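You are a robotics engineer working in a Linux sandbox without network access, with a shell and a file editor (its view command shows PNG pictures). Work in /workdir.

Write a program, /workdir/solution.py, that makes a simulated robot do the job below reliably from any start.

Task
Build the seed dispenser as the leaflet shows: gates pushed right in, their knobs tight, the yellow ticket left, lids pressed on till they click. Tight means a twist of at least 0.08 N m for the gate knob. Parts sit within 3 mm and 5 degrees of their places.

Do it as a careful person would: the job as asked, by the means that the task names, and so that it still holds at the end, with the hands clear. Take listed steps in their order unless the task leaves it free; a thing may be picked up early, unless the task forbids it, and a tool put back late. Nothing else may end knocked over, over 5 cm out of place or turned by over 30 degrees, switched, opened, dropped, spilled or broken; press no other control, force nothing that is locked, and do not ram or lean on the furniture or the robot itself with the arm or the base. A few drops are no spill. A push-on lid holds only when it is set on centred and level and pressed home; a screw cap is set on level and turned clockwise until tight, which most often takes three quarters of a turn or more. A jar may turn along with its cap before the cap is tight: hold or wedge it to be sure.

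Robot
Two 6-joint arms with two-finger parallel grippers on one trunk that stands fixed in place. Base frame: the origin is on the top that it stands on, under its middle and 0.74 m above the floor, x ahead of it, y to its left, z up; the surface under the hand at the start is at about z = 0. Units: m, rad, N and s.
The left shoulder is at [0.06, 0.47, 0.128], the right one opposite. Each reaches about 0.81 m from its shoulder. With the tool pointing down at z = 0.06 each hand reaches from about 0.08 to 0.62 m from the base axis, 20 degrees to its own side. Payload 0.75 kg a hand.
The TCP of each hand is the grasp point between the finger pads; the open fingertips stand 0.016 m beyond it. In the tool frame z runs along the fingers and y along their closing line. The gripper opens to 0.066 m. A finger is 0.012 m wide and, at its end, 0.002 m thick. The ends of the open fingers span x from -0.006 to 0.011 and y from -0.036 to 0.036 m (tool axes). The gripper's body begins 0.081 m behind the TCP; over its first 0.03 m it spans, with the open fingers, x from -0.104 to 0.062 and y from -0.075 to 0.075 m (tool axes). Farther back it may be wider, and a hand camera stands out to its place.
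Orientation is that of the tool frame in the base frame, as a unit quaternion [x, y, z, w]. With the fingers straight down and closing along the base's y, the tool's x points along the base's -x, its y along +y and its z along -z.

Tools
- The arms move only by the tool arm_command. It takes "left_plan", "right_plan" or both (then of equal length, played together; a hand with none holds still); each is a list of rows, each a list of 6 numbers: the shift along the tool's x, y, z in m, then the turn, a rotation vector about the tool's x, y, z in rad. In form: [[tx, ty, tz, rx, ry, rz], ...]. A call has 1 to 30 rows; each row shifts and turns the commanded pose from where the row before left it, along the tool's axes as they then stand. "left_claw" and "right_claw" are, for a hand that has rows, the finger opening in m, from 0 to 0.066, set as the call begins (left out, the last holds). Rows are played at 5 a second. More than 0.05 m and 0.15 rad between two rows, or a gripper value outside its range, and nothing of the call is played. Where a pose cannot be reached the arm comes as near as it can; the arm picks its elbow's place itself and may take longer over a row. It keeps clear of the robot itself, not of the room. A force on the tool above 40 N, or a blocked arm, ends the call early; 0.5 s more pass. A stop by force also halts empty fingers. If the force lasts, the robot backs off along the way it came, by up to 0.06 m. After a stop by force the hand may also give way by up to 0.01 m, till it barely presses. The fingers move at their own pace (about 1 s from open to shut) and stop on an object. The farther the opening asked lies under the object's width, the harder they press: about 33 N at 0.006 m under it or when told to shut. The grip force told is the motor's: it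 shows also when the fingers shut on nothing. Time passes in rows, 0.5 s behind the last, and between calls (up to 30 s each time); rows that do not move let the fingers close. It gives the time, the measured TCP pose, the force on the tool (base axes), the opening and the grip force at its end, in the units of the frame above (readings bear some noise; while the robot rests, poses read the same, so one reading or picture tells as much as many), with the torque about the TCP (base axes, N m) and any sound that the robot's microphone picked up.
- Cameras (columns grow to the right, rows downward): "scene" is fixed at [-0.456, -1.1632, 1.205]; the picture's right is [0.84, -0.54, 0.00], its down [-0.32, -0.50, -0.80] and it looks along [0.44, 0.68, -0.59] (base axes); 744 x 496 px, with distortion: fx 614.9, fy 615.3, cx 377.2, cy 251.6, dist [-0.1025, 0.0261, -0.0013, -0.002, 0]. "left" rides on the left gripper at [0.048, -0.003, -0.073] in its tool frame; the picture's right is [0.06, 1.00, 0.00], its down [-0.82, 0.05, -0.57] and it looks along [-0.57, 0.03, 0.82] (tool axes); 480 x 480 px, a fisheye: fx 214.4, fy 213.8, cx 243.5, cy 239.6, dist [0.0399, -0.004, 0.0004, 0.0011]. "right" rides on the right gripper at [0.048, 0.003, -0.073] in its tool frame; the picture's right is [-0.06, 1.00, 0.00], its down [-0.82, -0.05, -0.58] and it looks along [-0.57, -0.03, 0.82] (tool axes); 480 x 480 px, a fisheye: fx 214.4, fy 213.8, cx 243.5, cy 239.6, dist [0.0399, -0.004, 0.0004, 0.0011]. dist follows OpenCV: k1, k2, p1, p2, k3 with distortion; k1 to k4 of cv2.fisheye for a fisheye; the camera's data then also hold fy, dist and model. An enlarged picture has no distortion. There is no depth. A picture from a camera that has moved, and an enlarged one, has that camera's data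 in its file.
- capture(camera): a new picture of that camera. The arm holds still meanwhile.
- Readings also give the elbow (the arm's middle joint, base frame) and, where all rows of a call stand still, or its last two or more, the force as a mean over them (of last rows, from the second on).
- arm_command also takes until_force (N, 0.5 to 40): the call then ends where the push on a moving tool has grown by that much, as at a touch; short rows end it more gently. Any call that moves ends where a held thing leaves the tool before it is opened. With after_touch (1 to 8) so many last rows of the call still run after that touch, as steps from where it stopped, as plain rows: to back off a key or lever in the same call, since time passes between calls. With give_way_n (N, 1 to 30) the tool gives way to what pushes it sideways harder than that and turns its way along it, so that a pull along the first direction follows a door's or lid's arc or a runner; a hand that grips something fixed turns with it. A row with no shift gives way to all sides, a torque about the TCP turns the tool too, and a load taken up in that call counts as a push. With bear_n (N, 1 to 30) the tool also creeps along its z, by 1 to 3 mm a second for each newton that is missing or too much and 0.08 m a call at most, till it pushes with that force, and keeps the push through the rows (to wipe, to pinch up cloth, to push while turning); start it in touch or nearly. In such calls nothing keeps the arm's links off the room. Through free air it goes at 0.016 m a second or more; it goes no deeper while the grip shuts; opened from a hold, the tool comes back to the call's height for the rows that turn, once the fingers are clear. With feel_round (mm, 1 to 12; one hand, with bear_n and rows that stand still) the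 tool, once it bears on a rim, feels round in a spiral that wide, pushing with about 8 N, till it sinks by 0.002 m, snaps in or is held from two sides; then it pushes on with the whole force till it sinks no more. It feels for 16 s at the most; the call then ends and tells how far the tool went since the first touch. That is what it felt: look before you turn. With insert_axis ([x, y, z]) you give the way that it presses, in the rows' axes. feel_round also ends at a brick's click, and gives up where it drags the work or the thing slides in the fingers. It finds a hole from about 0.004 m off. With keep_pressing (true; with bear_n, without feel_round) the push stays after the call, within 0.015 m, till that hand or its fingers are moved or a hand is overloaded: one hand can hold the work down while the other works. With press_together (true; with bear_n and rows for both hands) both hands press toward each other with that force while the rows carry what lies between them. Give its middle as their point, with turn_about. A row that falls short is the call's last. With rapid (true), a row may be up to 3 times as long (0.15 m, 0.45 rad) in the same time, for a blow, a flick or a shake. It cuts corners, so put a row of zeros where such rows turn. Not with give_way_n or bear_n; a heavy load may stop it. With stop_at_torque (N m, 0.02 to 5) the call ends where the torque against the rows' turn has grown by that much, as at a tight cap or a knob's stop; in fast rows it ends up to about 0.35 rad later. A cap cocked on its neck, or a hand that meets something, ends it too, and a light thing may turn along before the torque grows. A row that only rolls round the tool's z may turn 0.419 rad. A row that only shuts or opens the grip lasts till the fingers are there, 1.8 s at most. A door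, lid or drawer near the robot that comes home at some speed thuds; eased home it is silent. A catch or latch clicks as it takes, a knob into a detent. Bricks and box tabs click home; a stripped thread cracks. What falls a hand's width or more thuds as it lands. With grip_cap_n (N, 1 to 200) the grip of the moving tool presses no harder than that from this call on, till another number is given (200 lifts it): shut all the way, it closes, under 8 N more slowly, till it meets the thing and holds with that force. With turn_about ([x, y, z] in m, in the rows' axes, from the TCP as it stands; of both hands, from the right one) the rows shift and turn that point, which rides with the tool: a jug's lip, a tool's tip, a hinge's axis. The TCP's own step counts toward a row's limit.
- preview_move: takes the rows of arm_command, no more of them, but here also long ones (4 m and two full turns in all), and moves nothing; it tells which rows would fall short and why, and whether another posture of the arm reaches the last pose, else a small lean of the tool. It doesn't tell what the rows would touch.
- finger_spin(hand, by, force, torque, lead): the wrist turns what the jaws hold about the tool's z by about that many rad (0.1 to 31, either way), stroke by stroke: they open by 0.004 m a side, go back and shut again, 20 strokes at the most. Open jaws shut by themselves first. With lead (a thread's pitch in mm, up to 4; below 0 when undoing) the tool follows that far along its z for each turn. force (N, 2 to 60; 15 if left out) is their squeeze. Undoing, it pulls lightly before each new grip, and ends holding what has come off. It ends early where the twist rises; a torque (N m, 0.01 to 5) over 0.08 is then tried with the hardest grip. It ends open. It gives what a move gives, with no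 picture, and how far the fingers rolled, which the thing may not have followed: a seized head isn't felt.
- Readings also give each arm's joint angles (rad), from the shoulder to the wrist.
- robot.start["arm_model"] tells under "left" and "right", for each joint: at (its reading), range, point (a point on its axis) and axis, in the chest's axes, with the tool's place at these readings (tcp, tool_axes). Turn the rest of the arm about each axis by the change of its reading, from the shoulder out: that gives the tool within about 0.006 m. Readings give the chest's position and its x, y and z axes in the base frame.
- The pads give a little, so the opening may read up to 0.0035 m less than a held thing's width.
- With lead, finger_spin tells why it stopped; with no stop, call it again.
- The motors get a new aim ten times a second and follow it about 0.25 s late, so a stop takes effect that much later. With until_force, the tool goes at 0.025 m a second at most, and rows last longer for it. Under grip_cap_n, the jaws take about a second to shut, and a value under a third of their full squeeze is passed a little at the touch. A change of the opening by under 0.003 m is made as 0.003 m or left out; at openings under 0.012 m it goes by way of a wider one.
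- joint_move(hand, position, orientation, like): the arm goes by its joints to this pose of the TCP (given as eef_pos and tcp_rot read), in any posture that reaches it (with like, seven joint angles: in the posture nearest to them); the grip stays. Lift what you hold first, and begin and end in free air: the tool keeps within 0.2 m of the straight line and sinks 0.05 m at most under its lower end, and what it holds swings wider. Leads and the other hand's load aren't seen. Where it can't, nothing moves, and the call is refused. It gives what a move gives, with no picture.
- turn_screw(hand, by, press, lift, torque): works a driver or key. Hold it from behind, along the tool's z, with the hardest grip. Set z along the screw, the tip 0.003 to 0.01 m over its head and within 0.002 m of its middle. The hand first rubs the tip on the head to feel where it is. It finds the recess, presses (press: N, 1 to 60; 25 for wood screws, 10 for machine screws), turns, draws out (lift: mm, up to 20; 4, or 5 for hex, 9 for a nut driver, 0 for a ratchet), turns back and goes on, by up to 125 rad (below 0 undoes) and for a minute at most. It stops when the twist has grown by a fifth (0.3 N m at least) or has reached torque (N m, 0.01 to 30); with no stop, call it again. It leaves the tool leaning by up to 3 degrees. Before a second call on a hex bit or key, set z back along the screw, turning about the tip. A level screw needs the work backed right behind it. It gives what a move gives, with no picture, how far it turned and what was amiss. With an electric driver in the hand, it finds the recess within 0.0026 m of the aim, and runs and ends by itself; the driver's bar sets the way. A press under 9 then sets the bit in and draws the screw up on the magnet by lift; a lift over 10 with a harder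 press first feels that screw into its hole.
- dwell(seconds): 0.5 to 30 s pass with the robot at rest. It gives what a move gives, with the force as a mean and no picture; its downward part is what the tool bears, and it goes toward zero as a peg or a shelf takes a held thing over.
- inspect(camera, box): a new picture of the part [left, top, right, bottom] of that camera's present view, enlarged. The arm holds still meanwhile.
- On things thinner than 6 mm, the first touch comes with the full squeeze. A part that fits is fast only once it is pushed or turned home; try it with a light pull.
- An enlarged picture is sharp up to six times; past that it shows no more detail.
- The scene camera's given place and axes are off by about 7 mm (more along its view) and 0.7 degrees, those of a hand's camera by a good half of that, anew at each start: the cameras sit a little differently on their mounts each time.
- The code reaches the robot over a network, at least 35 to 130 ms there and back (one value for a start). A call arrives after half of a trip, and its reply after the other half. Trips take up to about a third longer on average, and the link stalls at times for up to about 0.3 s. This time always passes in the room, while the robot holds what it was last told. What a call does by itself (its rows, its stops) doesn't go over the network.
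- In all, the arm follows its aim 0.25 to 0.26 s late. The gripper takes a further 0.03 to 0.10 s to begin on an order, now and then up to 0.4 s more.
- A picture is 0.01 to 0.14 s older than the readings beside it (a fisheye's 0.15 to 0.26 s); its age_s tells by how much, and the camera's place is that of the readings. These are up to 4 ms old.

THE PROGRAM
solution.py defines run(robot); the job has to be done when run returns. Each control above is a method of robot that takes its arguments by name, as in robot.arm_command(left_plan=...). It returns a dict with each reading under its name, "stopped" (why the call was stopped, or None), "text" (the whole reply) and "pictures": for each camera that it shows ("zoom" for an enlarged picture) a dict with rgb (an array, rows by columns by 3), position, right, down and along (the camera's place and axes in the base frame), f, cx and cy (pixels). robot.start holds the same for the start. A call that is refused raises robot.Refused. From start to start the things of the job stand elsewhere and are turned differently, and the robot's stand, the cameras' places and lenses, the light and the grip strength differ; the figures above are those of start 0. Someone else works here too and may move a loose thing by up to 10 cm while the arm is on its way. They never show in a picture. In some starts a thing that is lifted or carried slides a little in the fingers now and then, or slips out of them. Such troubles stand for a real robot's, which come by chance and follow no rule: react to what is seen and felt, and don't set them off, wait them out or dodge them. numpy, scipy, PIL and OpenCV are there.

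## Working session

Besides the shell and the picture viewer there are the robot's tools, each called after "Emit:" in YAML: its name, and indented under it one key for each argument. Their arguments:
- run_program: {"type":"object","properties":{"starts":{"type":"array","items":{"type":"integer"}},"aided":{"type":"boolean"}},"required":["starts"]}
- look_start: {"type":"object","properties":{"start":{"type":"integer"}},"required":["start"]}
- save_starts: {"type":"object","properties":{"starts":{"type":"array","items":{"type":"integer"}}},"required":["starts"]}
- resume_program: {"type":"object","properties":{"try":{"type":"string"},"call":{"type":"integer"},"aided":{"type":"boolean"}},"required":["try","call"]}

Start 0 reads:
clock: 0.0
left_eef_pos: [0.2721, 0.2263, 0.3097]
left_tcp_rot: [0.001, 1.0, 0.005, -0.004]
left_force: [-0.6, -0.7, 0.5]
left_moment: [0.05, -0.03, 0.03]
left_opening: 0.066
left_gripper_force: 0.0
left_joint angles: [0.855, -0.077, 0.0, 1.386, 0.0, 1.847, 0.852]
left_elbow: [0.0839, 0.4429, 0.432]
right_eef_pos: [0.3953, -0.4706, 0.2035]
right_tcp_rot: [0.0, 1.0, 0.001, -0.007]
right_force: [-0.8, 0.3, -0.6]
right_moment: [-0.04, 0.02, -0.01]
right_opening: 0.066
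right_gripper_force: 0.0
right_joint angles: [-0.003, -0.066, 0.0, 1.731, 0.002, 1.491, -0.003]
right_elbow: [0.1, -0.47, 0.431]
chest position: [0.0002, 0.0, 0.128]
chest axes: [[1.0, 0.0, 0.0], [0.0, 1.0, 0.0], [0.0, 0.0, 1.0]]
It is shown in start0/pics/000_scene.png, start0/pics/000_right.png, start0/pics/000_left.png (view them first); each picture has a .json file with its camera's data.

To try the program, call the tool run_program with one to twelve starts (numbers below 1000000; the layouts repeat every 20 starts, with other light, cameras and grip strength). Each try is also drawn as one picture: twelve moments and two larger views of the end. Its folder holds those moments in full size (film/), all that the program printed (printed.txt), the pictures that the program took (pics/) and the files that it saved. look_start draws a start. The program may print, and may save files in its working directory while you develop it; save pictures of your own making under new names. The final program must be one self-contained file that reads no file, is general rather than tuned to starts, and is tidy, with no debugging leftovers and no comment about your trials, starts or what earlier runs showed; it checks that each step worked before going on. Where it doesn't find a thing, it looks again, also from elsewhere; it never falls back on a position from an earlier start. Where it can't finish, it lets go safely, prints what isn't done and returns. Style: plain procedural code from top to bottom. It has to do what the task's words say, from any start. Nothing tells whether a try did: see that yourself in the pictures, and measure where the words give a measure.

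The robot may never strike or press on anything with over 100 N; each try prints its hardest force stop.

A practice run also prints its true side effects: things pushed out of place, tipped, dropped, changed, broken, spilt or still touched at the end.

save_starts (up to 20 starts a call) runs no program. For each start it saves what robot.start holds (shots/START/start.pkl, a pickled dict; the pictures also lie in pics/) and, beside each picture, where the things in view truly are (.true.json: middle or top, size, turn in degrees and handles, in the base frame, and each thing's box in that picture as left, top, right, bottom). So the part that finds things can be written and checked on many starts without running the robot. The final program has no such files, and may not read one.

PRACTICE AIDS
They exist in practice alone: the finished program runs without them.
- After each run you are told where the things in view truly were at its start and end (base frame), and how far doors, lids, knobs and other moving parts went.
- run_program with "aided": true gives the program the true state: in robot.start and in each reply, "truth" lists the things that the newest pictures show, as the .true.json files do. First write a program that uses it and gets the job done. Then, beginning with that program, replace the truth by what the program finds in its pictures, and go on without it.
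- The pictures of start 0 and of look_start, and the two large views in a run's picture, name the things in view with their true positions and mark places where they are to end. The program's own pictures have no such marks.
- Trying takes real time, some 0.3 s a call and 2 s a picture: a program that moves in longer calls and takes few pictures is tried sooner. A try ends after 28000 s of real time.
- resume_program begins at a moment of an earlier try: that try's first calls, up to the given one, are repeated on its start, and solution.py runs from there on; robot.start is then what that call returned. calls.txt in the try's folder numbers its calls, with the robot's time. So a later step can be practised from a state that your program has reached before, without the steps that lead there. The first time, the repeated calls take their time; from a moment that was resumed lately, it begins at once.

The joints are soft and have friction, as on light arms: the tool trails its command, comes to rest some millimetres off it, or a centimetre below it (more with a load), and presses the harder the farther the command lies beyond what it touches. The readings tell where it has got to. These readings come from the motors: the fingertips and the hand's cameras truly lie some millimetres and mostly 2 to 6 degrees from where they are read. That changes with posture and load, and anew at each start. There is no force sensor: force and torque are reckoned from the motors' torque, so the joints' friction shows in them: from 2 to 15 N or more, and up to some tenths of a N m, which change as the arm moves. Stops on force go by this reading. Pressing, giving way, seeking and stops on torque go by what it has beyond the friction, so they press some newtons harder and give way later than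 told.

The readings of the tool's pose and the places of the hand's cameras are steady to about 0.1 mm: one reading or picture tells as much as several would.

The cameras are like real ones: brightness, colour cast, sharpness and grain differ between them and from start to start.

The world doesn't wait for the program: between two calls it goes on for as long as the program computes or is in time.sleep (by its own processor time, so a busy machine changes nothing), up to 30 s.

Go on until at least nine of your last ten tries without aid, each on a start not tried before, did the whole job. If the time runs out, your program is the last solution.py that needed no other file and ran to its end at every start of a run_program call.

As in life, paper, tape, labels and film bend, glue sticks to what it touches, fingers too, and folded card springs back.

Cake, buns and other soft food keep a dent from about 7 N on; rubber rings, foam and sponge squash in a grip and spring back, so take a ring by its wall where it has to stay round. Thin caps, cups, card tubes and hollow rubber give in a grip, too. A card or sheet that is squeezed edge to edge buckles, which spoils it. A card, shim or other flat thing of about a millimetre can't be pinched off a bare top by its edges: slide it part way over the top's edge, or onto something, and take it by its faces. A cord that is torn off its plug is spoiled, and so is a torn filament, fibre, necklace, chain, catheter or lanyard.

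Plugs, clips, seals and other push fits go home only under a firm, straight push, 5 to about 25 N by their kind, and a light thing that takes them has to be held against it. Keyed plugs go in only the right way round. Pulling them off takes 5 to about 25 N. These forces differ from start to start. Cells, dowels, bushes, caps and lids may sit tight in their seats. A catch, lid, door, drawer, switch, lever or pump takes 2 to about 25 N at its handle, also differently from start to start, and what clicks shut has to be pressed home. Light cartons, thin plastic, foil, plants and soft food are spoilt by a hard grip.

```bash
cd /workdir; ls -laR . | head -50; cat start0/pics/*.json; nproc; free -g; python3 -c "import sys,cv2,numpy,scipy;print(sys.version,cv2.__version__,numpy.__version__,scipy.__version__)"; pip list 2>/dev/null
```

```text
.:
total 16
drwxr-xr-x  4 agent agent 4096 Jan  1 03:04 .
drwxr-xr-x 22 root  root  4096 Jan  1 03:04 ..
drwxr-xr-x  2 agent agent 4096 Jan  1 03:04 pics
drwxr-xr-x  3 agent agent 4096 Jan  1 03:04 start0

./pics:
total 8
drwxr-xr-x 2 agent agent 4096 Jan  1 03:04 .
drwxr-xr-x 4 agent agent 4096 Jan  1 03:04 ..

./start0:
total 12
drwxr-xr-x 3 agent agent 4096 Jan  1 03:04 .
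drwxr-xr-x 4 agent agent 4096 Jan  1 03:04 ..
drwxr-xr-x 2 agent agent 4096 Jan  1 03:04 pics

./start0/pics:
total 1184
drwxr-xr-x 2 agent agent   4096 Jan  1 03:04 .
drwxr-xr-x 3 agent agent   4096 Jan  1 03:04 ..
-rw-r--r-- 1 agent agent    270 Jan  1  1970 000_left.json
-rw-r--r-- 1 agent agent 329612 Jan  1  1970 000_left.png
-rw-r--r-- 1 agent agent    273 Jan  1  1970 000_right.json
-rw-r--r-- 1 agent agent 289257 Jan  1  1970 000_right.png
-rw-r--r-- 1 agent agent    277 Jan  1  1970 000_scene.json
-rw-r--r-- 1 agent agent 567452 Jan  1  1970 000_scene.png
{"position": [0.2241, 0.2239, 0.3831], "right": [-0.0583, 0.9983, 0.01], "down": [0.822, 0.0423, 0.5678], "along": [0.5664, 0.0413, -0.8231], "f": 214.4, "cx": 243.5, "cy": 239.6, "fy": 213.8, "dist": [0.0399, -0.004, 0.0004, 0.0011], "model": "fisheye", "age_s": 0.214}{"position": [0.349, -0.4672, 0.2773], "right": [0.0583, 0.9983, 0.0001], "down": [0.8247, -0.0483, 0.5636], "along": [0.5627, -0.0328, -0.826], "f": 214.4, "cx": 243.5, "cy": 239.6, "fy": 213.8, "dist": [0.0399, -0.004, 0.0004, 0.0011], "model": "fisheye", "age_s": 0.213}{"position": [-0.456, -1.1632, 1.205], "right": [0.8401, -0.5425, 0.0], "down": [-0.3224, -0.4993, -0.8042], "along": [0.4363, 0.6756, -0.5943], "f": 614.9, "cx": 377.2, "cy": 251.6, "fy": 615.3, "dist": [-0.1025, 0.0261, -0.0013, -0.002, 0], "model": "radial", "age_s": 0.101}2
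               total        used        free      shared  buff/cache   available
Mem:               3           0           3           0           0           3
Swap:              0           0           0
3.13.15 (main, Aug  5 2026, 12:25:43) [GCC 15.3.0] 4.12.0 2.3.5 1.16.1
```

View /workdir/start0/pics/000_scene.png

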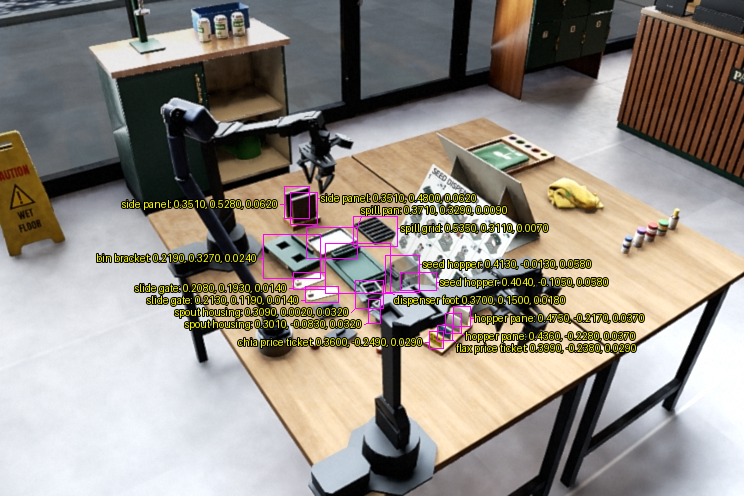

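View /workdir/start0/pics/000_right.png

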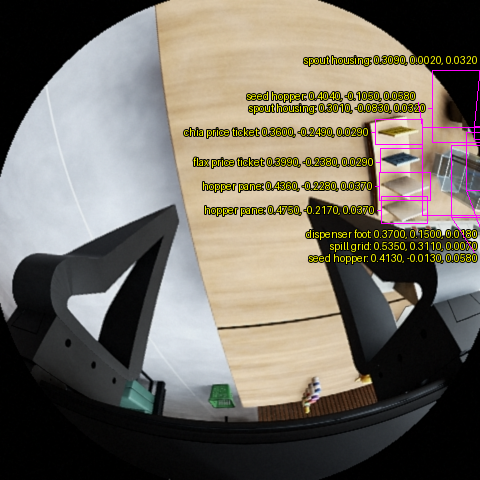

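View /workdir/start0/pics/000_left.png

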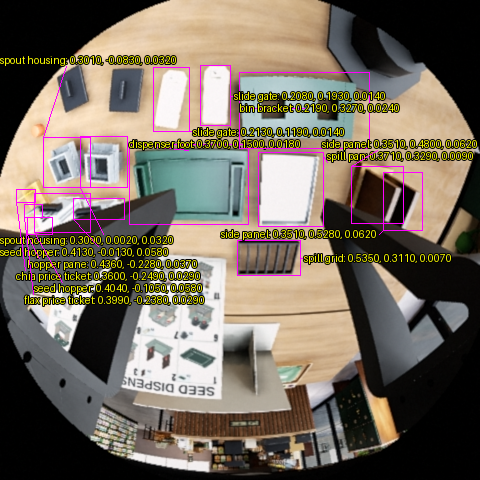

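Emit:
save_starts:
  starts: [0,1,2,3,4,5,6,7,8,9,10,11,12,13,14,15,16,17,18,19]

```text
shots/0: start.pkl, pics/000_scene.true.json, pics/000_right.true.json, pics/000_left.true.json
shots/1: start.pkl, pics/000_scene.true.json, pics/000_right.true.json, pics/000_left.true.json
shots/2: start.pkl, pics/000_scene.true.json, pics/000_right.true.json, pics/000_left.true.json
shots/3: start.pkl, pics/000_scene.true.json, pics/000_right.true.json, pics/000_left.true.json
shots/4: start.pkl, pics/000_scene.true.json, pics/000_right.true.json, pics/000_left.true.json
shots/5: start.pkl, pics/000_scene.true.json, pics/000_right.true.json, pics/000_left.true.json
shots/6: start.pkl, pics/000_scene.true.json, pics/000_right.true.json, pics/000_left.true.json
shots/7: start.pkl, pics/000_scene.true.json, pics/000_right.true.json, pics/000_left.true.json
shots/8: start.pkl, pics/000_scene.true.json, pics/000_right.true.json, pics/000_left.true.json
shots/9: start.pkl, pics/000_scene.true.json, pics/000_right.true.json, pics/000_left.true.json
shots/10: start.pkl, pics/000_scene.true.json, pics/000_right.true.json, pics/000_left.true.json
shots/11: start.pkl, pics/000_scene.true.json, pics/000_right.true.json, pics/000_left.true.json
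shots/12: start.pkl, pics/000_scene.true.json, pics/000_right.true.json, pics/000_left.true.json
shots/13: start.pkl, pics/000_scene.true.json, pics/000_right.true.json, pics/000_left.true.json
shots/14: start.pkl, pics/000_scene.true.json, pics/000_right.true.json, pics/000_left.true.json
shots/15: start.pkl, pics/000_scene.true.json, pics/000_right.true.json, pics/000_left.true.json
shots/16: start.pkl, pics/000_scene.true.json, pics/000_right.true.json, pics/000_left.true.json
shots/17: start.pkl, pics/000_scene.true.json, pics/000_right.true.json, pics/000_left.true.json
shots/18: start.pkl, pics/000_scene.true.json, pics/000_right.true.json, pics/000_left.true.json
shots/19: start.pkl, pics/000_scene.true.json, pics/000_right.true.json, pics/000_left.true.json
```

```bash
cd /workdir; ls -R shots | head -30; cat shots/0/pics/*scene*.true.json
```

```text
shots:
0
1
10
11
12
13
14
15
16
17
18
19
2
3
4
5
6
7
8
9

shots/0:
pics
start.pkl

shots/0/pics:
000_left.json
000_left.png
000_left.true.json
{"time_s": 0.0, "things": [{"name": "dispenser foot", "centre": [0.37, 0.15, 0.018], "size": [0.2, 0.14, 0.036], "yaw": -90.0, "tilt": 0, "foot_top_z": [0.0, 0.036], "box": [325, 243, 390, 293]}, {"name": "bin bracket", "centre": [0.219, 0.327, 0.024], "size": [0.188, 0.098, 0.048], "yaw": -83.0, "tilt": 0, "foot_top_z": [0.0, 0.048], "box": [263, 234, 320, 278]}, {"name": "spill pan", "centre": [0.371, 0.329, 0.009], "size": [0.14, 0.1, 0.018], "yaw": 3.0, "tilt": 0, "foot_top_z": [0.0, 0.018], "box": [306, 227, 357, 258]}, {"name": "spill grid", "centre": [0.535, 0.311, 0.007], "size": [0.133, 0.093, 0.013], "yaw": -89.0, "tilt": 0, "foot_top_z": [0.0, 0.013], "box": [353, 216, 397, 246]}, {"name": "side panel", "centre": [0.351, 0.528, 0.062], "size": [0.012, 0.09, 0.112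], "yaw": -90.0, "tilt": 0, "foot_top_z": [0.006, 0.118], "box": [284, 186, 309, 218]}, {"name": "spout housing", "centre": [0.309, 0.002, 0.032], "size": [0.056, 0.066, 0.064], "yaw": -99.0, "tilt": 0, "foot_top_z": [0.0, 0.064], "box": [355, 280, 383, 308]}, {"name": "slide gate", "centre": [0.208, 0.193, 0.014], "size": [0.04, 0.098, 0.027], "yaw": -90.0, "tilt": 0, "foot_top_z": [0.0, 0.027], "box": [293, 272, 325, 289]}, {"name": "seed hopper", "centre": [0.413, -0.013, 0.058], "size": [0.058, 0.085, 0.115], "yaw": -86.0, "tilt": 0, "foot_top_z": [0.0, 0.115], "box": [385, 255, 419, 292]}, {"name": "hopper pane", "centre": [0.436, -0.228, 0.037], "size": [0.051, 0.003, 0.062], "yaw": -75.0, "tilt": 2, "foot_top_z": [0.006, 0.068], "box": [445, 313, 461, 333]}, {"name": "chia price ticket", "centre": [0.36, -0.249, 0.029], "size": [0.043, 0.003, 0.045], "yaw": -75.0, "tilt": 0, "foot_top_z": [0.006, 0.051], "box": [429, 331, 443, 348]}, {"name": "side panel", "centre": [0.351, 0.48, 0.062], "size": [0.012, 0.09, 0.112], "yaw": -90.0, "tilt": 0, "foot_top_z": [0.006, 0.118], "box": [290, 192, 317, 224]}, {"name": "spout housing", "centre": [0.301, -0.083, 0.032], "size": [0.056, 0.066, 0.064], "yaw": -80.0, "tilt": 0, "foot_top_z": [0.0, 0.064], "box": [368, 299, 380, 323]}, {"name": "slide gate", "centre": [0.213, 0.119, 0.014], "size": [0.04, 0.098, 0.027], "yaw": -101.0, "tilt": 0, "foot_top_z": [0.0, 0.027], "box": [305, 286, 338, 302]}, {"name": "seed hopper", "centre": [0.404, -0.105, 0.058], "size": [0.058, 0.085, 0.115], "yaw": -93.0, "tilt": 0, "foot_top_z": [0.0, 0.115], "box": [400, 272, 436, 290]}, {"name": "hopper pane", "centre": [0.475, -0.217, 0.037], "size": [0.051, 0.003, 0.062], "yaw": -75.0, "tilt": 2, "foot_top_z": [0.006, 0.068], "box": [453, 306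, 470, 326]}, {"name": "flax price ticket", "centre": [0.399, -0.238, 0.029], "size": [0.043, 0.003, 0.045], "yaw": -75.0, "tilt": 0, "foot_top_z": [0.006, 0.051], "box": [437, 325, 452, 340]}]}
```

```bash
cd /workdir; python3 - <<'E'
import json,pickle,glob
for s in range(20):
    seen={}
    for c in ['scene','left','right']:
        for t in json.load(open(f'shots/{s}/pics/000_{c}.true.json'))['things']:
            seen[(t['name'],tuple(t['centre']))]=t
    print('START',s)
    for k in sorted(seen):
        t=seen[k]
        print('  ',t['name'],t['centre'],t['size'],t['yaw'],t['tilt'],{a:b for a,b in t.items() if a not in('name','centre','size','yaw','tilt','box','foot_top_z')})
    if s>=3: break
d=pickle.load(open('shots/0/start.pkl','rb'))
for k,v in d.items():
    if k=='pictures':
        for c,p in v.items(): print(c,{a:(b if a!='rgb' else b.shape) for a,b in p.items()})
    else: print(k,v)
E
```

```text
START 0
   bin bracket [0.219, 0.327, 0.024] [0.188, 0.098, 0.048] -83.0 0 {}
   chia price ticket [0.36, -0.249, 0.029] [0.043, 0.003, 0.045] -75.0 0 {}
   dispenser foot [0.37, 0.15, 0.018] [0.2, 0.14, 0.036] -90.0 0 {}
   flax price ticket [0.399, -0.238, 0.029] [0.043, 0.003, 0.045] -75.0 0 {}
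   hopper pane [0.436, -0.228, 0.037] [0.051, 0.003, 0.062] -75.0 2 {}
   hopper pane [0.475, -0.217, 0.037] [0.051, 0.003, 0.062] -75.0 2 {}
   seed hopper [0.404, -0.105, 0.058] [0.058, 0.085, 0.115] -93.0 0 {}
   seed hopper [0.413, -0.013, 0.058] [0.058, 0.085, 0.115] -86.0 0 {}
   side panel [0.351, 0.48, 0.062] [0.012, 0.09, 0.112] -90.0 0 {}
   side panel [0.351, 0.528, 0.062] [0.012, 0.09, 0.112] -90.0 0 {}
   slide gate [0.208, 0.193, 0.014] [0.04, 0.098, 0.027] -90.0 0 {}
   slide gate [0.213, 0.119, 0.014] [0.04, 0.098, 0.027] -101.0 0 {}
   spill grid [0.535, 0.311, 0.007] [0.133, 0.093, 0.013] -89.0 0 {}
   spill pan [0.371, 0.329, 0.009] [0.14, 0.1, 0.018] 3.0 0 {}
   spout housing [0.301, -0.083, 0.032] [0.056, 0.066, 0.064] -80.0 0 {}
   spout housing [0.309, 0.002, 0.032] [0.056, 0.066, 0.064] -99.0 0 {}
START 1
   bin bracket [0.247, 0.308, 0.024] [0.188, 0.098, 0.048] -114.0 0 {}
   chia price ticket [0.37, -0.258, 0.029] [0.043, 0.003, 0.045] -86.0 0 {}
   dispenser foot [0.421, 0.105, 0.018] [0.2, 0.14, 0.036] -88.0 0 {}
   flax price ticket [0.41, -0.256, 0.029] [0.043, 0.003, 0.045] -86.0 0 {}
   hopper pane [0.449, -0.253, 0.037] [0.051, 0.003, 0.062] -86.0 2 {}
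   hopper pane [0.489, -0.25, 0.037] [0.051, 0.003, 0.062] -86.0 2 {}
   seed hopper [0.469, -0.141, 0.058] [0.058, 0.085, 0.115] -96.0 0 {}
   seed hopper [0.489, -0.049, 0.058] [0.058, 0.085, 0.115] -91.0 0 {}
   side panel [0.451, 0.434, 0.062] [0.012, 0.09, 0.112] -67.0 0 {}
   side panel [0.469, 0.39, 0.062] [0.012, 0.09, 0.112] -67.0 0 {}
   slide gate [0.268, 0.064, 0.014] [0.04, 0.098, 0.027] -90.0 0 {}
   slide gate [0.273, 0.138, 0.014] [0.04, 0.098, 0.027] -105.0 0 {}
   spill grid [0.6, 0.226, 0.007] [0.133, 0.093, 0.013] -109.0 0 {}
   spill pan [0.415, 0.282, 0.009] [0.14, 0.1, 0.018] 0.0 0 {}
   spout housing [0.361, -0.05, 0.032] [0.056, 0.066, 0.064] -80.0 0 {}
   spout housing [0.367, -0.147, 0.032] [0.056, 0.066, 0.064] -98.0 0 {}
START 2
   bin bracket [0.217, 0.297, 0.024] [0.188, 0.098, 0.048] -75.0 0 {}
   chia price ticket [0.396, -0.296, 0.029] [0.043, 0.003, 0.045] -77.0 0 {}
   dispenser foot [0.42, 0.1, 0.018] [0.2, 0.14, 0.036] -90.0 0 {}
   flax price ticket [0.435, -0.287, 0.029] [0.043, 0.003, 0.045] -77.0 0 {}
   gate knob [0.228, -0.232, 0.01] [0.026, 0.026, 0.02] -113.0 0 {}
   hopper pane [0.473, -0.278, 0.037] [0.051, 0.003, 0.062] -77.0 2 {}
   seed hopper [0.453, -0.06, 0.058] [0.058, 0.085, 0.115] -93.0 0 {}
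   seed hopper [0.468, -0.144, 0.058] [0.058, 0.085, 0.115] -80.0 0 {}
   side panel [0.503, 0.393, 0.062] [0.012, 0.09, 0.112] -95.0 0 {}
   side panel [0.507, 0.441, 0.062] [0.012, 0.09, 0.112] -95.0 0 {}
   slide gate [0.251, 0.133, 0.014] [0.04, 0.098, 0.027] -74.0 0 {}
   slide gate [0.264, 0.056, 0.014] [0.04, 0.098, 0.027] -93.0 0 {}
   spill grid [0.569, 0.258, 0.007] [0.133, 0.093, 0.013] -85.0 0 {}
   spill pan [0.413, 0.296, 0.009] [0.14, 0.1, 0.018] -2.0 0 {}
   spout housing [0.349, -0.063, 0.032] [0.056, 0.066, 0.064] -82.0 0 {}
   spout housing [0.352, -0.179, 0.032] [0.056, 0.066, 0.064] -81.0 0 {}
START 3
   bin bracket [0.218, 0.288, 0.024] [0.188, 0.098, 0.048] -95.0 0 {}
   chia price ticket [0.408, -0.243, 0.029] [0.043, 0.003, 0.045] -92.0 0 {}
   dispenser foot [0.423, 0.11, 0.018] [0.2, 0.14, 0.036] -85.0 0 {}
   flax price ticket [0.448, -0.245, 0.029] [0.043, 0.003, 0.045] -92.0 0 {}
   hopper pane [0.487, -0.246, 0.037] [0.051, 0.003, 0.062] -92.0 2 {}
   hopper pane [0.527, -0.248, 0.037] [0.051, 0.003, 0.062] -92.0 2 {}
   seed hopper [0.508, -0.15, 0.058] [0.058, 0.085, 0.115] -104.0 0 {}
   seed hopper [0.521, -0.053, 0.058] [0.058, 0.085, 0.115] -107.0 0 {}
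   side panel [0.46, 0.379, 0.062] [0.012, 0.09, 0.112] -90.0 0 {}
   side panel [0.46, 0.427, 0.062] [0.012, 0.09, 0.112] -90.0 0 {}
   slide gate [0.222, 0.083, 0.014] [0.04, 0.098, 0.027] -99.0 0 {}
   slide gate [0.272, 0.151, 0.014] [0.04, 0.098, 0.027] -89.0 0 {}
   spill grid [0.634, 0.26, 0.007] [0.133, 0.093, 0.013] -87.0 0 {}
   spill pan [0.416, 0.289, 0.009] [0.14, 0.1, 0.018] -4.0 0 {}
   spout housing [0.387, -0.058, 0.032] [0.056, 0.066, 0.064] -110.0 0 {}
   spout housing [0.397, -0.154, 0.032] [0.056, 0.066, 0.064] -101.0 0 {}
stopped None
text clock: 0.0
left_eef_pos: [0.2721, 0.2263, 0.3097]
left_tcp_rot: [0.001, 1.0, 0.005, -0.004]
left_force: [-0.6, -0.7, 0.5]
left_moment: [0.05, -0.03, 0.03]
left_opening: 0.066
left_gripper_force: 0.0
left_joint angles: [0.855, -0.077, 0.0, 1.386, 0.0, 1.847, 0.852]
left_elbow: [0.0839, 0.4429, 0.432]
right_eef_pos: [0.3953, -0.4706, 0.2035]
right_tcp_rot: [0.0, 1.0, 0.001, -0.007]
right_force: [-0.8, 0.3, -0.6]
right_moment: [-0.04, 0.02, -0.01]
right_opening: 0.066
right_gripper_force: 0.0
right_joint angles: [-0.003, -0.066, 0.0, 1.731, 0.002, 1.491, -0.003]
right_elbow: [0.1, -0.47, 0.431]
chest position: [0.0002, 0.0, 0.128]
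chest axes: [[1.0, 0.0, 0.0], [0.0, 1.0, 0.0], [0.0, 0.0, 1.0]]
clock 0.0
left_eef_pos [0.2721, 0.2263, 0.3097]
left_tcp_rot [0.001, 1.0, 0.005, -0.004]
left_force [-0.6, -0.7, 0.5]
left_moment [0.05, -0.03, 0.03]
left_opening 0.066
left_gripper_force 0.0
left_joint angles [0.855, -0.077, 0.0, 1.386, 0.0, 1.847, 0.852]
left_elbow [0.0839, 0.4429, 0.432]
right_eef_pos [0.3953, -0.4706, 0.2035]
right_tcp_rot [0.0, 1.0, 0.001, -0.007]
right_force [-0.8, 0.3, -0.6]
right_moment [-0.04, 0.02, -0.01]
right_opening 0.066
right_gripper_force 0.0
right_joint angles [-0.003, -0.066, 0.0, 1.731, 0.002, 1.491, -0.003]
right_elbow [0.1, -0.47, 0.431]
chest position [0.0002, 0.0, 0.128]
chest axes [[1.0, 0.0, 0.0], [0.0, 1.0, 0.0], [0.0, 0.0, 1.0]]
scene {'position': array([-0.456 , -1.1632,  1.205 ]), 'right': array([ 0.8401, -0.5425,  0.    ]), 'down': array([-0.3224, -0.4993, -0.8042]), 'along': array([ 0.4363,  0.6756, -0.5943]), 'f': 614.9, 'cx': 377.2, 'cy': 251.6, 'fy': 615.3, 'dist': array([-0.1025,  0.0261, -0.0013, -0.002 ,  0.    ]), 'model': 'radial', 'age_s': 0.101, 'rgb': (496, 744, 3)}
right {'position': array([ 0.349 , -0.4672,  0.2773]), 'right': array([5.830e-02, 9.983e-01, 1.000e-04]), 'down': array([ 0.8247, -0.0483,  0.5636]), 'along': array([ 0.5627, -0.0328, -0.826 ]), 'f': 214.4, 'cx': 243.5, 'cy': 239.6, 'fy': 213.8, 'dist': array([ 0.0399, -0.004 ,  0.0004,  0.0011]), 'model': 'fisheye', 'age_s': 0.213, 'rgb': (480, 480, 3)}
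left {'position': array([0.2241, 0.2239, 0.3831]), 'right': array([-0.0583,  0.9983,  0.01  ]), 'down': array([0.822 , 0.0423, 0.5678]), 'along': array([ 0.5664,  0.0413, -0.8231]), 'f': 214.4, 'cx': 243.5, 'cy': 239.6, 'fy': 213.8, 'dist': array([ 0.0399, -0.004 ,  0.0004,  0.0011]), 'model': 'fisheye', 'age_s': 0.214, 'rgb': (480, 480, 3)}
arm_model {'left': {'at': [0.85434, -0.07732, 0.0, 1.38649, 0.00017, 1.84743, 0.85102], 'range': [[-3.05433, 3.05433], [-1.81514, 1.22173], [0.0, 0.0], [0.03491, 3.10669], [-3.05433, 3.05433], [-1.8326, 2.19911], [-3.05433, 3.05433]], 'point': [[0.06, 0.47, -0.048], [0.06, 0.47, 0.0], [0.06, 0.47, 0.0], [0.0838, 0.4427, 0.3037], [0.2106, 0.297, 0.3555], [0.2741, 0.2242, 0.3814], [0.273, 0.2253, 0.2766]], 'axis': [[0.0, 0.0, -1.0], [0.7542, 0.6567, 0.0], [0.0, 0.0, 0.0], [0.7542, 0.6567, 0.0], [-0.6343, 0.7285, -0.2587], [0.7542, 0.6566, -0.0001], [0.0099, -0.0112, 0.9999]], 'slides': [False, False, False, False, False, False, False], 'tcp': [0.2722, 0.2264, 0.1816], 'tool_axes': [[-1.0, 0.0026, 0.0091], [0.0027, 0.9999, 0.0111], [-0.0091, 0.0112, -0.9999]]}, 'right': {'at': [-0.00279, -0.06632, 0.0, 1.73137, 0.00209, 1.49086, -0.00367], 'range': [[-3.05433, 3.05433], [-1.81514, 1.22173], [0.0, 0.0], [0.03491, 3.10669], [-3.05433, 3.05433], [-1.8326, 2.19911], [-3.05433, 3.05433]], 'point': [[0.06, -0.47, -0.048], [0.06, -0.47, 0.0], [0.06, -0.47, 0.0], [0.0995, -0.4701, 0.3033], [0.2986, -0.4707, 0.2845], [0.3982, -0.471, 0.2751], [0.3967, -0.4707, 0.1704]], 'axis': [[0.0, 0.0, 1.0], [0.0029, 1.0, 0.0], [0.0, 0.0, 0.0], [0.0029, 1.0, 0.0], [0.9956, -0.0029, -0.094], [0.0031, 1.0, 0.0021], [-0.0143, 0.0021, -0.9999]], 'slides': [False, False, False, False, False, False, False], 'tcp': [0.3954, -0.4705, 0.0754], 'tool_axes': [[-0.9999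, 0.0001, 0.0135], [0.0001, 1.0, 0.0021], [-0.0135, 0.0021, -0.9999]]}}
```

Emit:
look_start:
  start: 1

```text
clock: 0.0
left_eef_pos: [0.3699, 0.1922, 0.2133]
left_tcp_rot: [0.003, 1.0, 0.005, -0.006]
left_force: [0.7, -0.1, -0.4]
left_moment: [-0.03, 0.0, 0.0]
left_opening: 0.066
left_gripper_force: 0.0
left_joint angles: [0.731, 0.204, 0.0, 1.354, 0.0, 1.599, 0.726]
left_elbow: [0.1489, 0.39, 0.41]
right_eef_pos: [0.3399, -0.0928, 0.2127]
right_tcp_rot: [-0.002, 1.0, -0.005, -0.003]
right_force: [-0.2, 0.4, 0.2]
right_moment: [0.01, 0.01, 0.0]
right_opening: 0.066
right_gripper_force: 0.0
right_joint angles: [0.934, 0.41, 0.0, 1.051, -0.002, 1.695, 0.929]
right_elbow: [0.1639, -0.3299, 0.379]
chest position: [-0.0002, 0.0002, 0.1279]
chest axes: [[1.0, -0.0002, 0.0], [0.0002, 1.0, 0.0], [0.0, 0.0, 1.0]]
pictures: runs/002_start1/pics/000_scene.png, runs/002_start1/pics/000_right.png, runs/002_start1/pics/000_left.png
```

View /workdir/runs/002_start1/pics/000_scene.png

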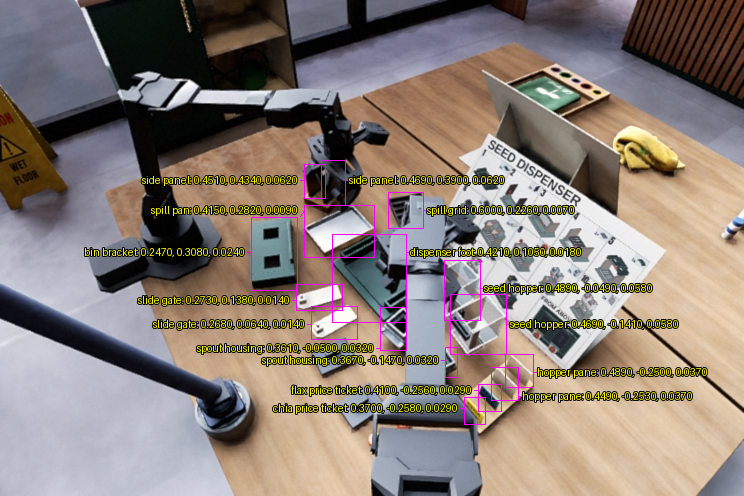

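View /workdir/runs/002_start1/pics/000_right.png

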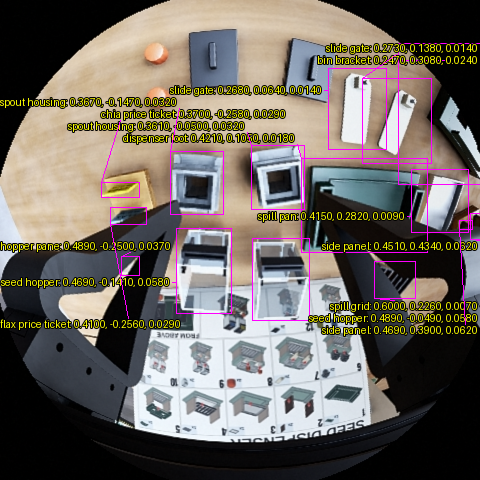

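View /workdir/runs/002_start1/pics/000_left.png

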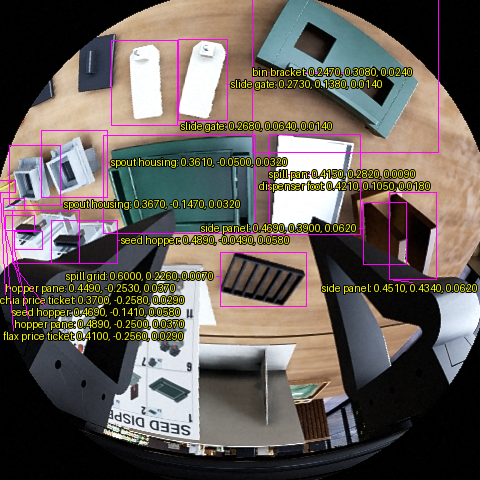

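```bash
cd /workdir; cat > solution.py <<'E'
import numpy as np, json
from PIL import Image
def run(robot):
    print(robot.start.keys())
    print(json.dumps(robot.start.get('truth')))
    r=robot.inspect(camera='scene',box=[450,130,670,370])
    print(r['text']); print({k:v for k,v in r['pictures']['zoom'].items() if k!='rgb'}, r['pictures']['zoom']['rgb'].shape)
    r=robot.inspect(camera='right',box=[120,270,400,450])
    print(r['text']); print({k:v for k,v in r['pictures']['zoom'].items() if k!='rgb'}, r['pictures']['zoom']['rgb'].shape)
    r=robot.inspect(camera='right',box=[160,140,320,330])
    r=robot.inspect(camera='right',box=[130,10,330,130])
    r=robot.inspect(camera='left',box=[100,120,280,250])
    r=robot.inspect(camera='left',box=[120,30,240,130])
    print(r.keys())
E
```

```text
(no output)
```

Emit:
run_program:
  starts: [1]
  aided: true

```text
start 1: the program ran to its end; ended at 0 s after 6 calls; force stops 0; side effects: none; picture: runs/003_start1/film.png
truly, at the start (base frame, m): dispenser foot middle [0.421, 0.105, 0.018], turned -88.0 degrees; bin bracket middle [0.247, 0.308, 0.024], turned -114.0 degrees; spill pan middle [0.415, 0.282, 0.009], turned 0.0 degrees; spill grid middle [0.6, 0.226, 0.007], turned -109.0 degrees; side panel middle [0.451, 0.434, 0.062], turned -67.0 degrees; spout housing middle [0.361, -0.05, 0.032], turned -80.0 degrees; slide gate middle [0.273, 0.138, 0.014], turned -105.0 degrees; seed hopper middle [0.489, -0.049, 0.058], turned -91.0 degrees; hopper pane middle [0.449, -0.253, 0.037], turned -86.0 degrees; chia price ticket middle [0.37, -0.258, 0.029], turned -86.0 degrees; side panel middle [0.469, 0.39, 0.062], turned -67.0 degrees; spout housing middle [0.367, -0.147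, 0.032], turned -98.0 degrees; slide gate middle [0.268, 0.064, 0.014], turned -90.0 degrees; seed hopper middle [0.469, -0.141, 0.058], turned -96.0 degrees; hopper pane middle [0.489, -0.25, 0.037], turned -86.0 degrees; flax price ticket middle [0.41, -0.256, 0.029], turned -86.0 degrees
truly, at the end (base frame, m): dispenser foot middle [0.421, 0.105, 0.018], turned -88.0 degrees; bin bracket middle [0.247, 0.308, 0.024], turned -114.0 degrees; spill pan middle [0.415, 0.282, 0.009], turned 0.0 degrees; spill grid middle [0.6, 0.226, 0.007], turned -109.0 degrees; side panel middle [0.451, 0.434, 0.062], turned -67.0 degrees; spout housing middle [0.361, -0.05, 0.032], turned -80.0 degrees; slide gate middle [0.273, 0.138, 0.014], turned -105.0 degrees; seed hopper middle [0.489, -0.049, 0.058], turned -91.0 degrees; hopper pane middle [0.449, -0.253, 0.037], turned -86.0 degrees; chia price ticket middle [0.37, -0.258, 0.029], turned -86.0 degrees; side panel middle [0.469, 0.39, 0.062], turned -67.0 degrees; spout housing middle [0.367, -0.147, 0.032], turned -98.0 degrees; slide gate middle [0.268, 0.064, 0.014], turned -90.0 degrees; seed hopper middle [0.469, -0.141, 0.058], turned -96.0 degrees; hopper pane middle [0.489, -0.25, 0.037], turned -86.0 degrees; flax price ticket middle [0.41, -0.256, 0.029], turned -86.0 degrees
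[0.133, 0.093, 0.013], "yaw": -109.0, "tilt": 0, "foot_top_z": [0.0, 0.013]}, {"name": "side panel", "centre": [0.451, 0.434, 0.062], "size": [0.012, 0.09, 0.112], "yaw": -67.0, "tilt": 0, "foot_top_z": [0.006, 0.118]}, {"name": "spout housing", "centre": [0.361, -0.05, 0.032], "size": [0.056, 0.066, 0.064], "yaw": -80.0, "tilt": 0, "foot_top_z": [0.0, 0.064]}, {"name": "slide gate", "centre": [0.273, 0.138, 0.014], "size": [0.04, 0.098, 0.027], "yaw": -105.0, "tilt": 0, "foot_top_z": [0.0, 0.027]}, {"name": "seed hopper", "centre": [0.489, -0.049, 0.058], "size": [0.058, 0.085, 0.115], "yaw": -91.0, "tilt": 0, "foot_top_z": [0.0, 0.115]}, {"name": "hopper pane", "centre": [0.449, -0.253, 0.037], "size": [0.051, 0.003, 0.062], "yaw": -86.0, "tilt": 2, "foot_top_z": [0.006, 0.068]}, {"name": "chia price ticket", "centre": [0.37, -0.258, 0.029], "size": [0.043, 0.003, 0.045], "yaw": -86.0, "tilt": 0, "foot_top_z": [0.006, 0.051]}, {"name": "side panel", "centre": [0.469, 0.39, 0.062], "size": [0.012, 0.09, 0.112], "yaw": -67.0, "tilt": 0, "foot_top_z": [0.006, 0.118]}, {"name": "spout housing", "centre": [0.367, -0.147, 0.032], "size": [0.056, 0.066, 0.064], "yaw": -98.0, "tilt": 0, "foot_top_z": [0.0, 0.064]}, {"name": "slide gate", "centre": [0.268, 0.064, 0.014], "size": [0.04, 0.098, 0.027], "yaw": -90.0, "tilt": 0, "foot_top_z": [0.0, 0.027]}, {"name": "seed hopper", "centre": [0.469, -0.141, 0.058], "size": [0.058, 0.085, 0.115], "yaw": -96.0, "tilt": 0, "foot_top_z": [0.0, 0.115]}, {"name": "hopper pane", "centre": [0.489, -0.25, 0.037], "size": [0.051, 0.003, 0.062], "yaw": -86.0, "tilt": 2, "foot_top_z": [0.006, 0.068]}, {"name": "flax price ticket", "centre": [0.41, -0.256, 0.029], "size": [0.043, 0.003, 0.045], "yaw": -86.0, "tilt": 0, "foot_top_z": [0.006, 0.051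]}]
1.98 times; it has an f, cx and cy of its own
{'position': array([ 0.0485, -0.4168,  0.8305]), 'right': array([ 0.8235, -0.5674,  0.    ]), 'down': array([-0.4321, -0.6271, -0.6482]), 'along': array([ 0.3677,  0.5337, -0.7615]), 'f': 919.7, 'cx': -6.6, 'cy': 252.6, 'age_s': 0.026} (500, 744, 3)
0.72 times; it has an f, cx and cy of its own
{'position': array([ 0.2931, -0.0894,  0.2867]), 'right': array([ 0.0569,  0.9984, -0.0108]), 'down': array([ 0.8206, -0.0406,  0.5701]), 'along': array([ 0.5687, -0.0413, -0.8215]), 'f': 154.0, 'cx': 149.6, 'cy': 149.6, 'age_s': 0.185} (480, 480, 3)
dict_keys(['stopped', 'text', '2.05 times; it has an f, cx and cy of its own', 'truth', 'pictures'])
```

```bash
cd /workdir; ls -R runs/003_start1; cat runs/003_start1/calls.txt
```

```text
runs/003_start1:
calls.txt
film
film.png
pics
printed.txt
solution.py

runs/003_start1/film:
00_0s.png
01_0s.png
02_0s.png
03_0s.png
04_0s.png
05_0s.png
06_0s.png
07_0s.png
08_0s.png
09_0s.png
10_0s.png
11_0s.png

runs/003_start1/pics:
000_left.json
000_left.png
000_right.json
000_right.png
000_scene.json
000_scene.png
001_zoom.json
001_zoom.png
002_zoom.json
002_zoom.png
003_zoom.json
003_zoom.png
004_zoom.json
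004_zoom.png
005_zoom.json
005_zoom.png
006_zoom.json
006_zoom.png
1 0.1 s inspect
2 0.1 s inspect
3 0.1 s inspect
4 0.2 s inspect
5 0.2 s inspect
6 0.3 s inspect
```

View /workdir/runs/003_start1/pics/001_zoom.png

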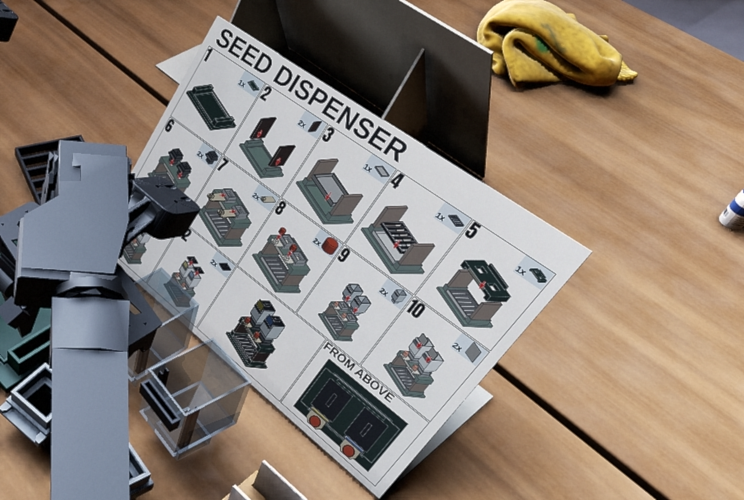

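View /workdir/runs/003_start1/pics/002_zoom.png

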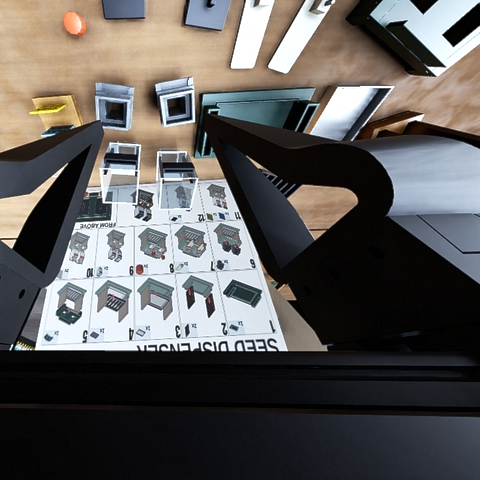

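View /workdir/runs/003_start1/pics/003_zoom.png

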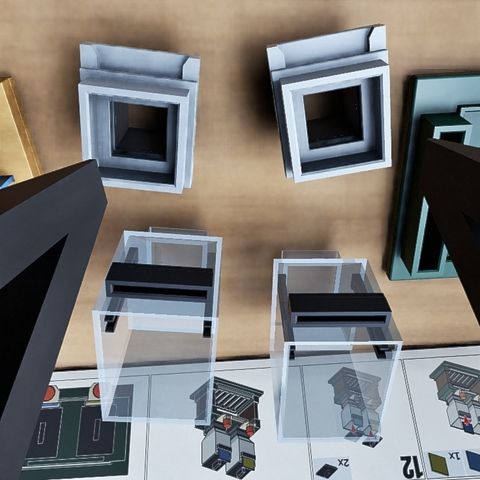

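View /workdir/runs/003_start1/film.png

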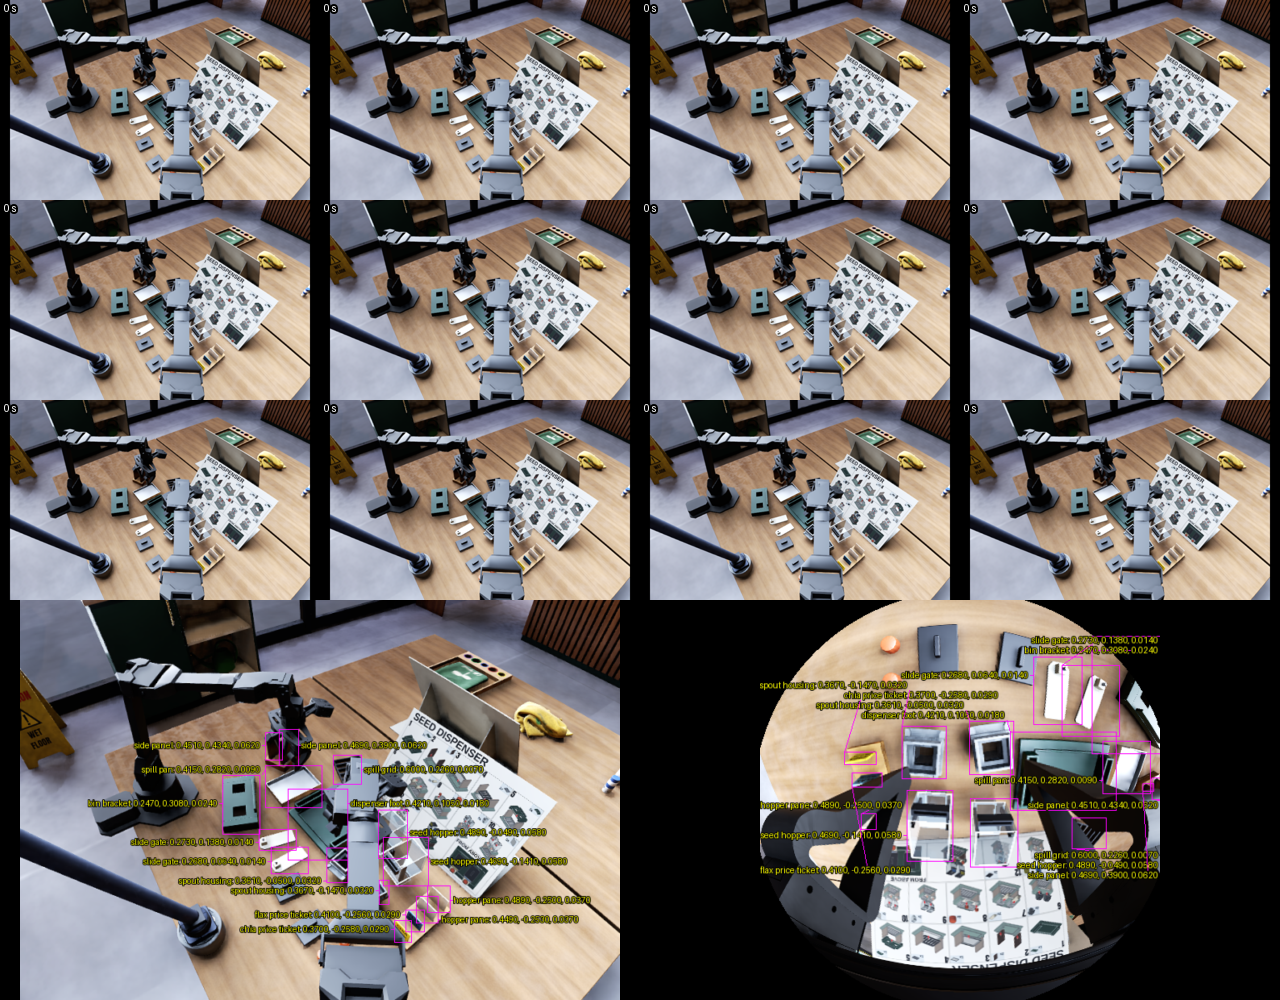

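```bash
mkdir -p /workdir/dev; cd /workdir; cat > dev/base.py <<'E'
import numpy as np, json, pickle
from scipy.spatial.transform import Rotation as Rot
np.set_printoptions(precision=4,suppress=True,linewidth=200)
S={}
def pose(r,h):
    T=np.eye(4);T[:3,:3]=Rot.from_quat(r[h+'_tcp_rot']).as_matrix();T[:3,3]=r[h+'_eef_pos'];return T
def mk(p,yaw=0,pitch=0,roll=0):
    T=np.eye(4);T[:3,3]=p
    T[:3,:3]=Rot.from_euler('ZYX',[yaw,pitch,roll],degrees=True).as_matrix()@np.diag([-1,1,-1.])
    return T
def rows(A,B,step=0.04,ang=0.14):
    d=B[:3,3]-A[:3,3]; w=Rot.from_matrix(A[:3,:3].T@B[:3,:3]).as_rotvec()
    n=int(max(1,np.ceil(np.linalg.norm(d)/step),np.ceil(np.linalg.norm(w)/ang)))
    out=[];R=A[:3,:3]
    for i in range(n):
        out.append([float(x) for x in list(R.T@d/n)+list(w/n)]);R=R@Rot.from_rotvec(w/n).as_matrix()
    return out
def init(robot):
    S['r']=robot.start;S['robot']=robot
    for h in('left','right'):S[h]=pose(robot.start,h)
def diff(A,B):
    return np.r_[(B[:3,3]-A[:3,3])*1000,np.degrees(Rot.from_matrix(B[:3,:3]@A[:3,:3].T).as_rotvec())].round(1)
def go(h,B,claw=None,**k):
    rr=rows(S[h],B)
    for i in range(0,len(rr),30):
        a={h+'_plan':rr[i:i+30]}
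        if claw is not None:a[h+'_claw']=claw
        r=S['robot'].arm_command(**a,**k)
    S[h]=B;S['r']=r
    print(h,'go',B[:3,3],'err',diff(B,pose(r,h)),'F',r[h+'_force'],'t',r['clock'],r['stopped'],list(r.get('pictures',{})))
    return r
E
cat dev/base.py > solution.py; cat >> solution.py <<'E'
def run(robot):
    init(robot)
    r=go('right',mk([0.34,-0.09,0.3]))
    print(r['text'])
    for i in range(3): go('right',S['right'])
    go('right',mk([0.25,-0.45,0.3]))
    go('left',mk([0.37,0.19,0.3]))
    go('left',mk([0.25,0.45,0.3]))
    for i in range(2): go('left',S['left'])
    r=robot.capture(camera='scene');print(r['text'])
    for b in [[455,140,575,220],[520,170,640,250],[560,220,680,300],[440,195,560,275],[490,235,610,315],[420,240,540,320],[490,290,610,370]]:
        r=robot.inspect(camera='scene',box=b);print(r['text'])
E
```

```text
(no output)
```

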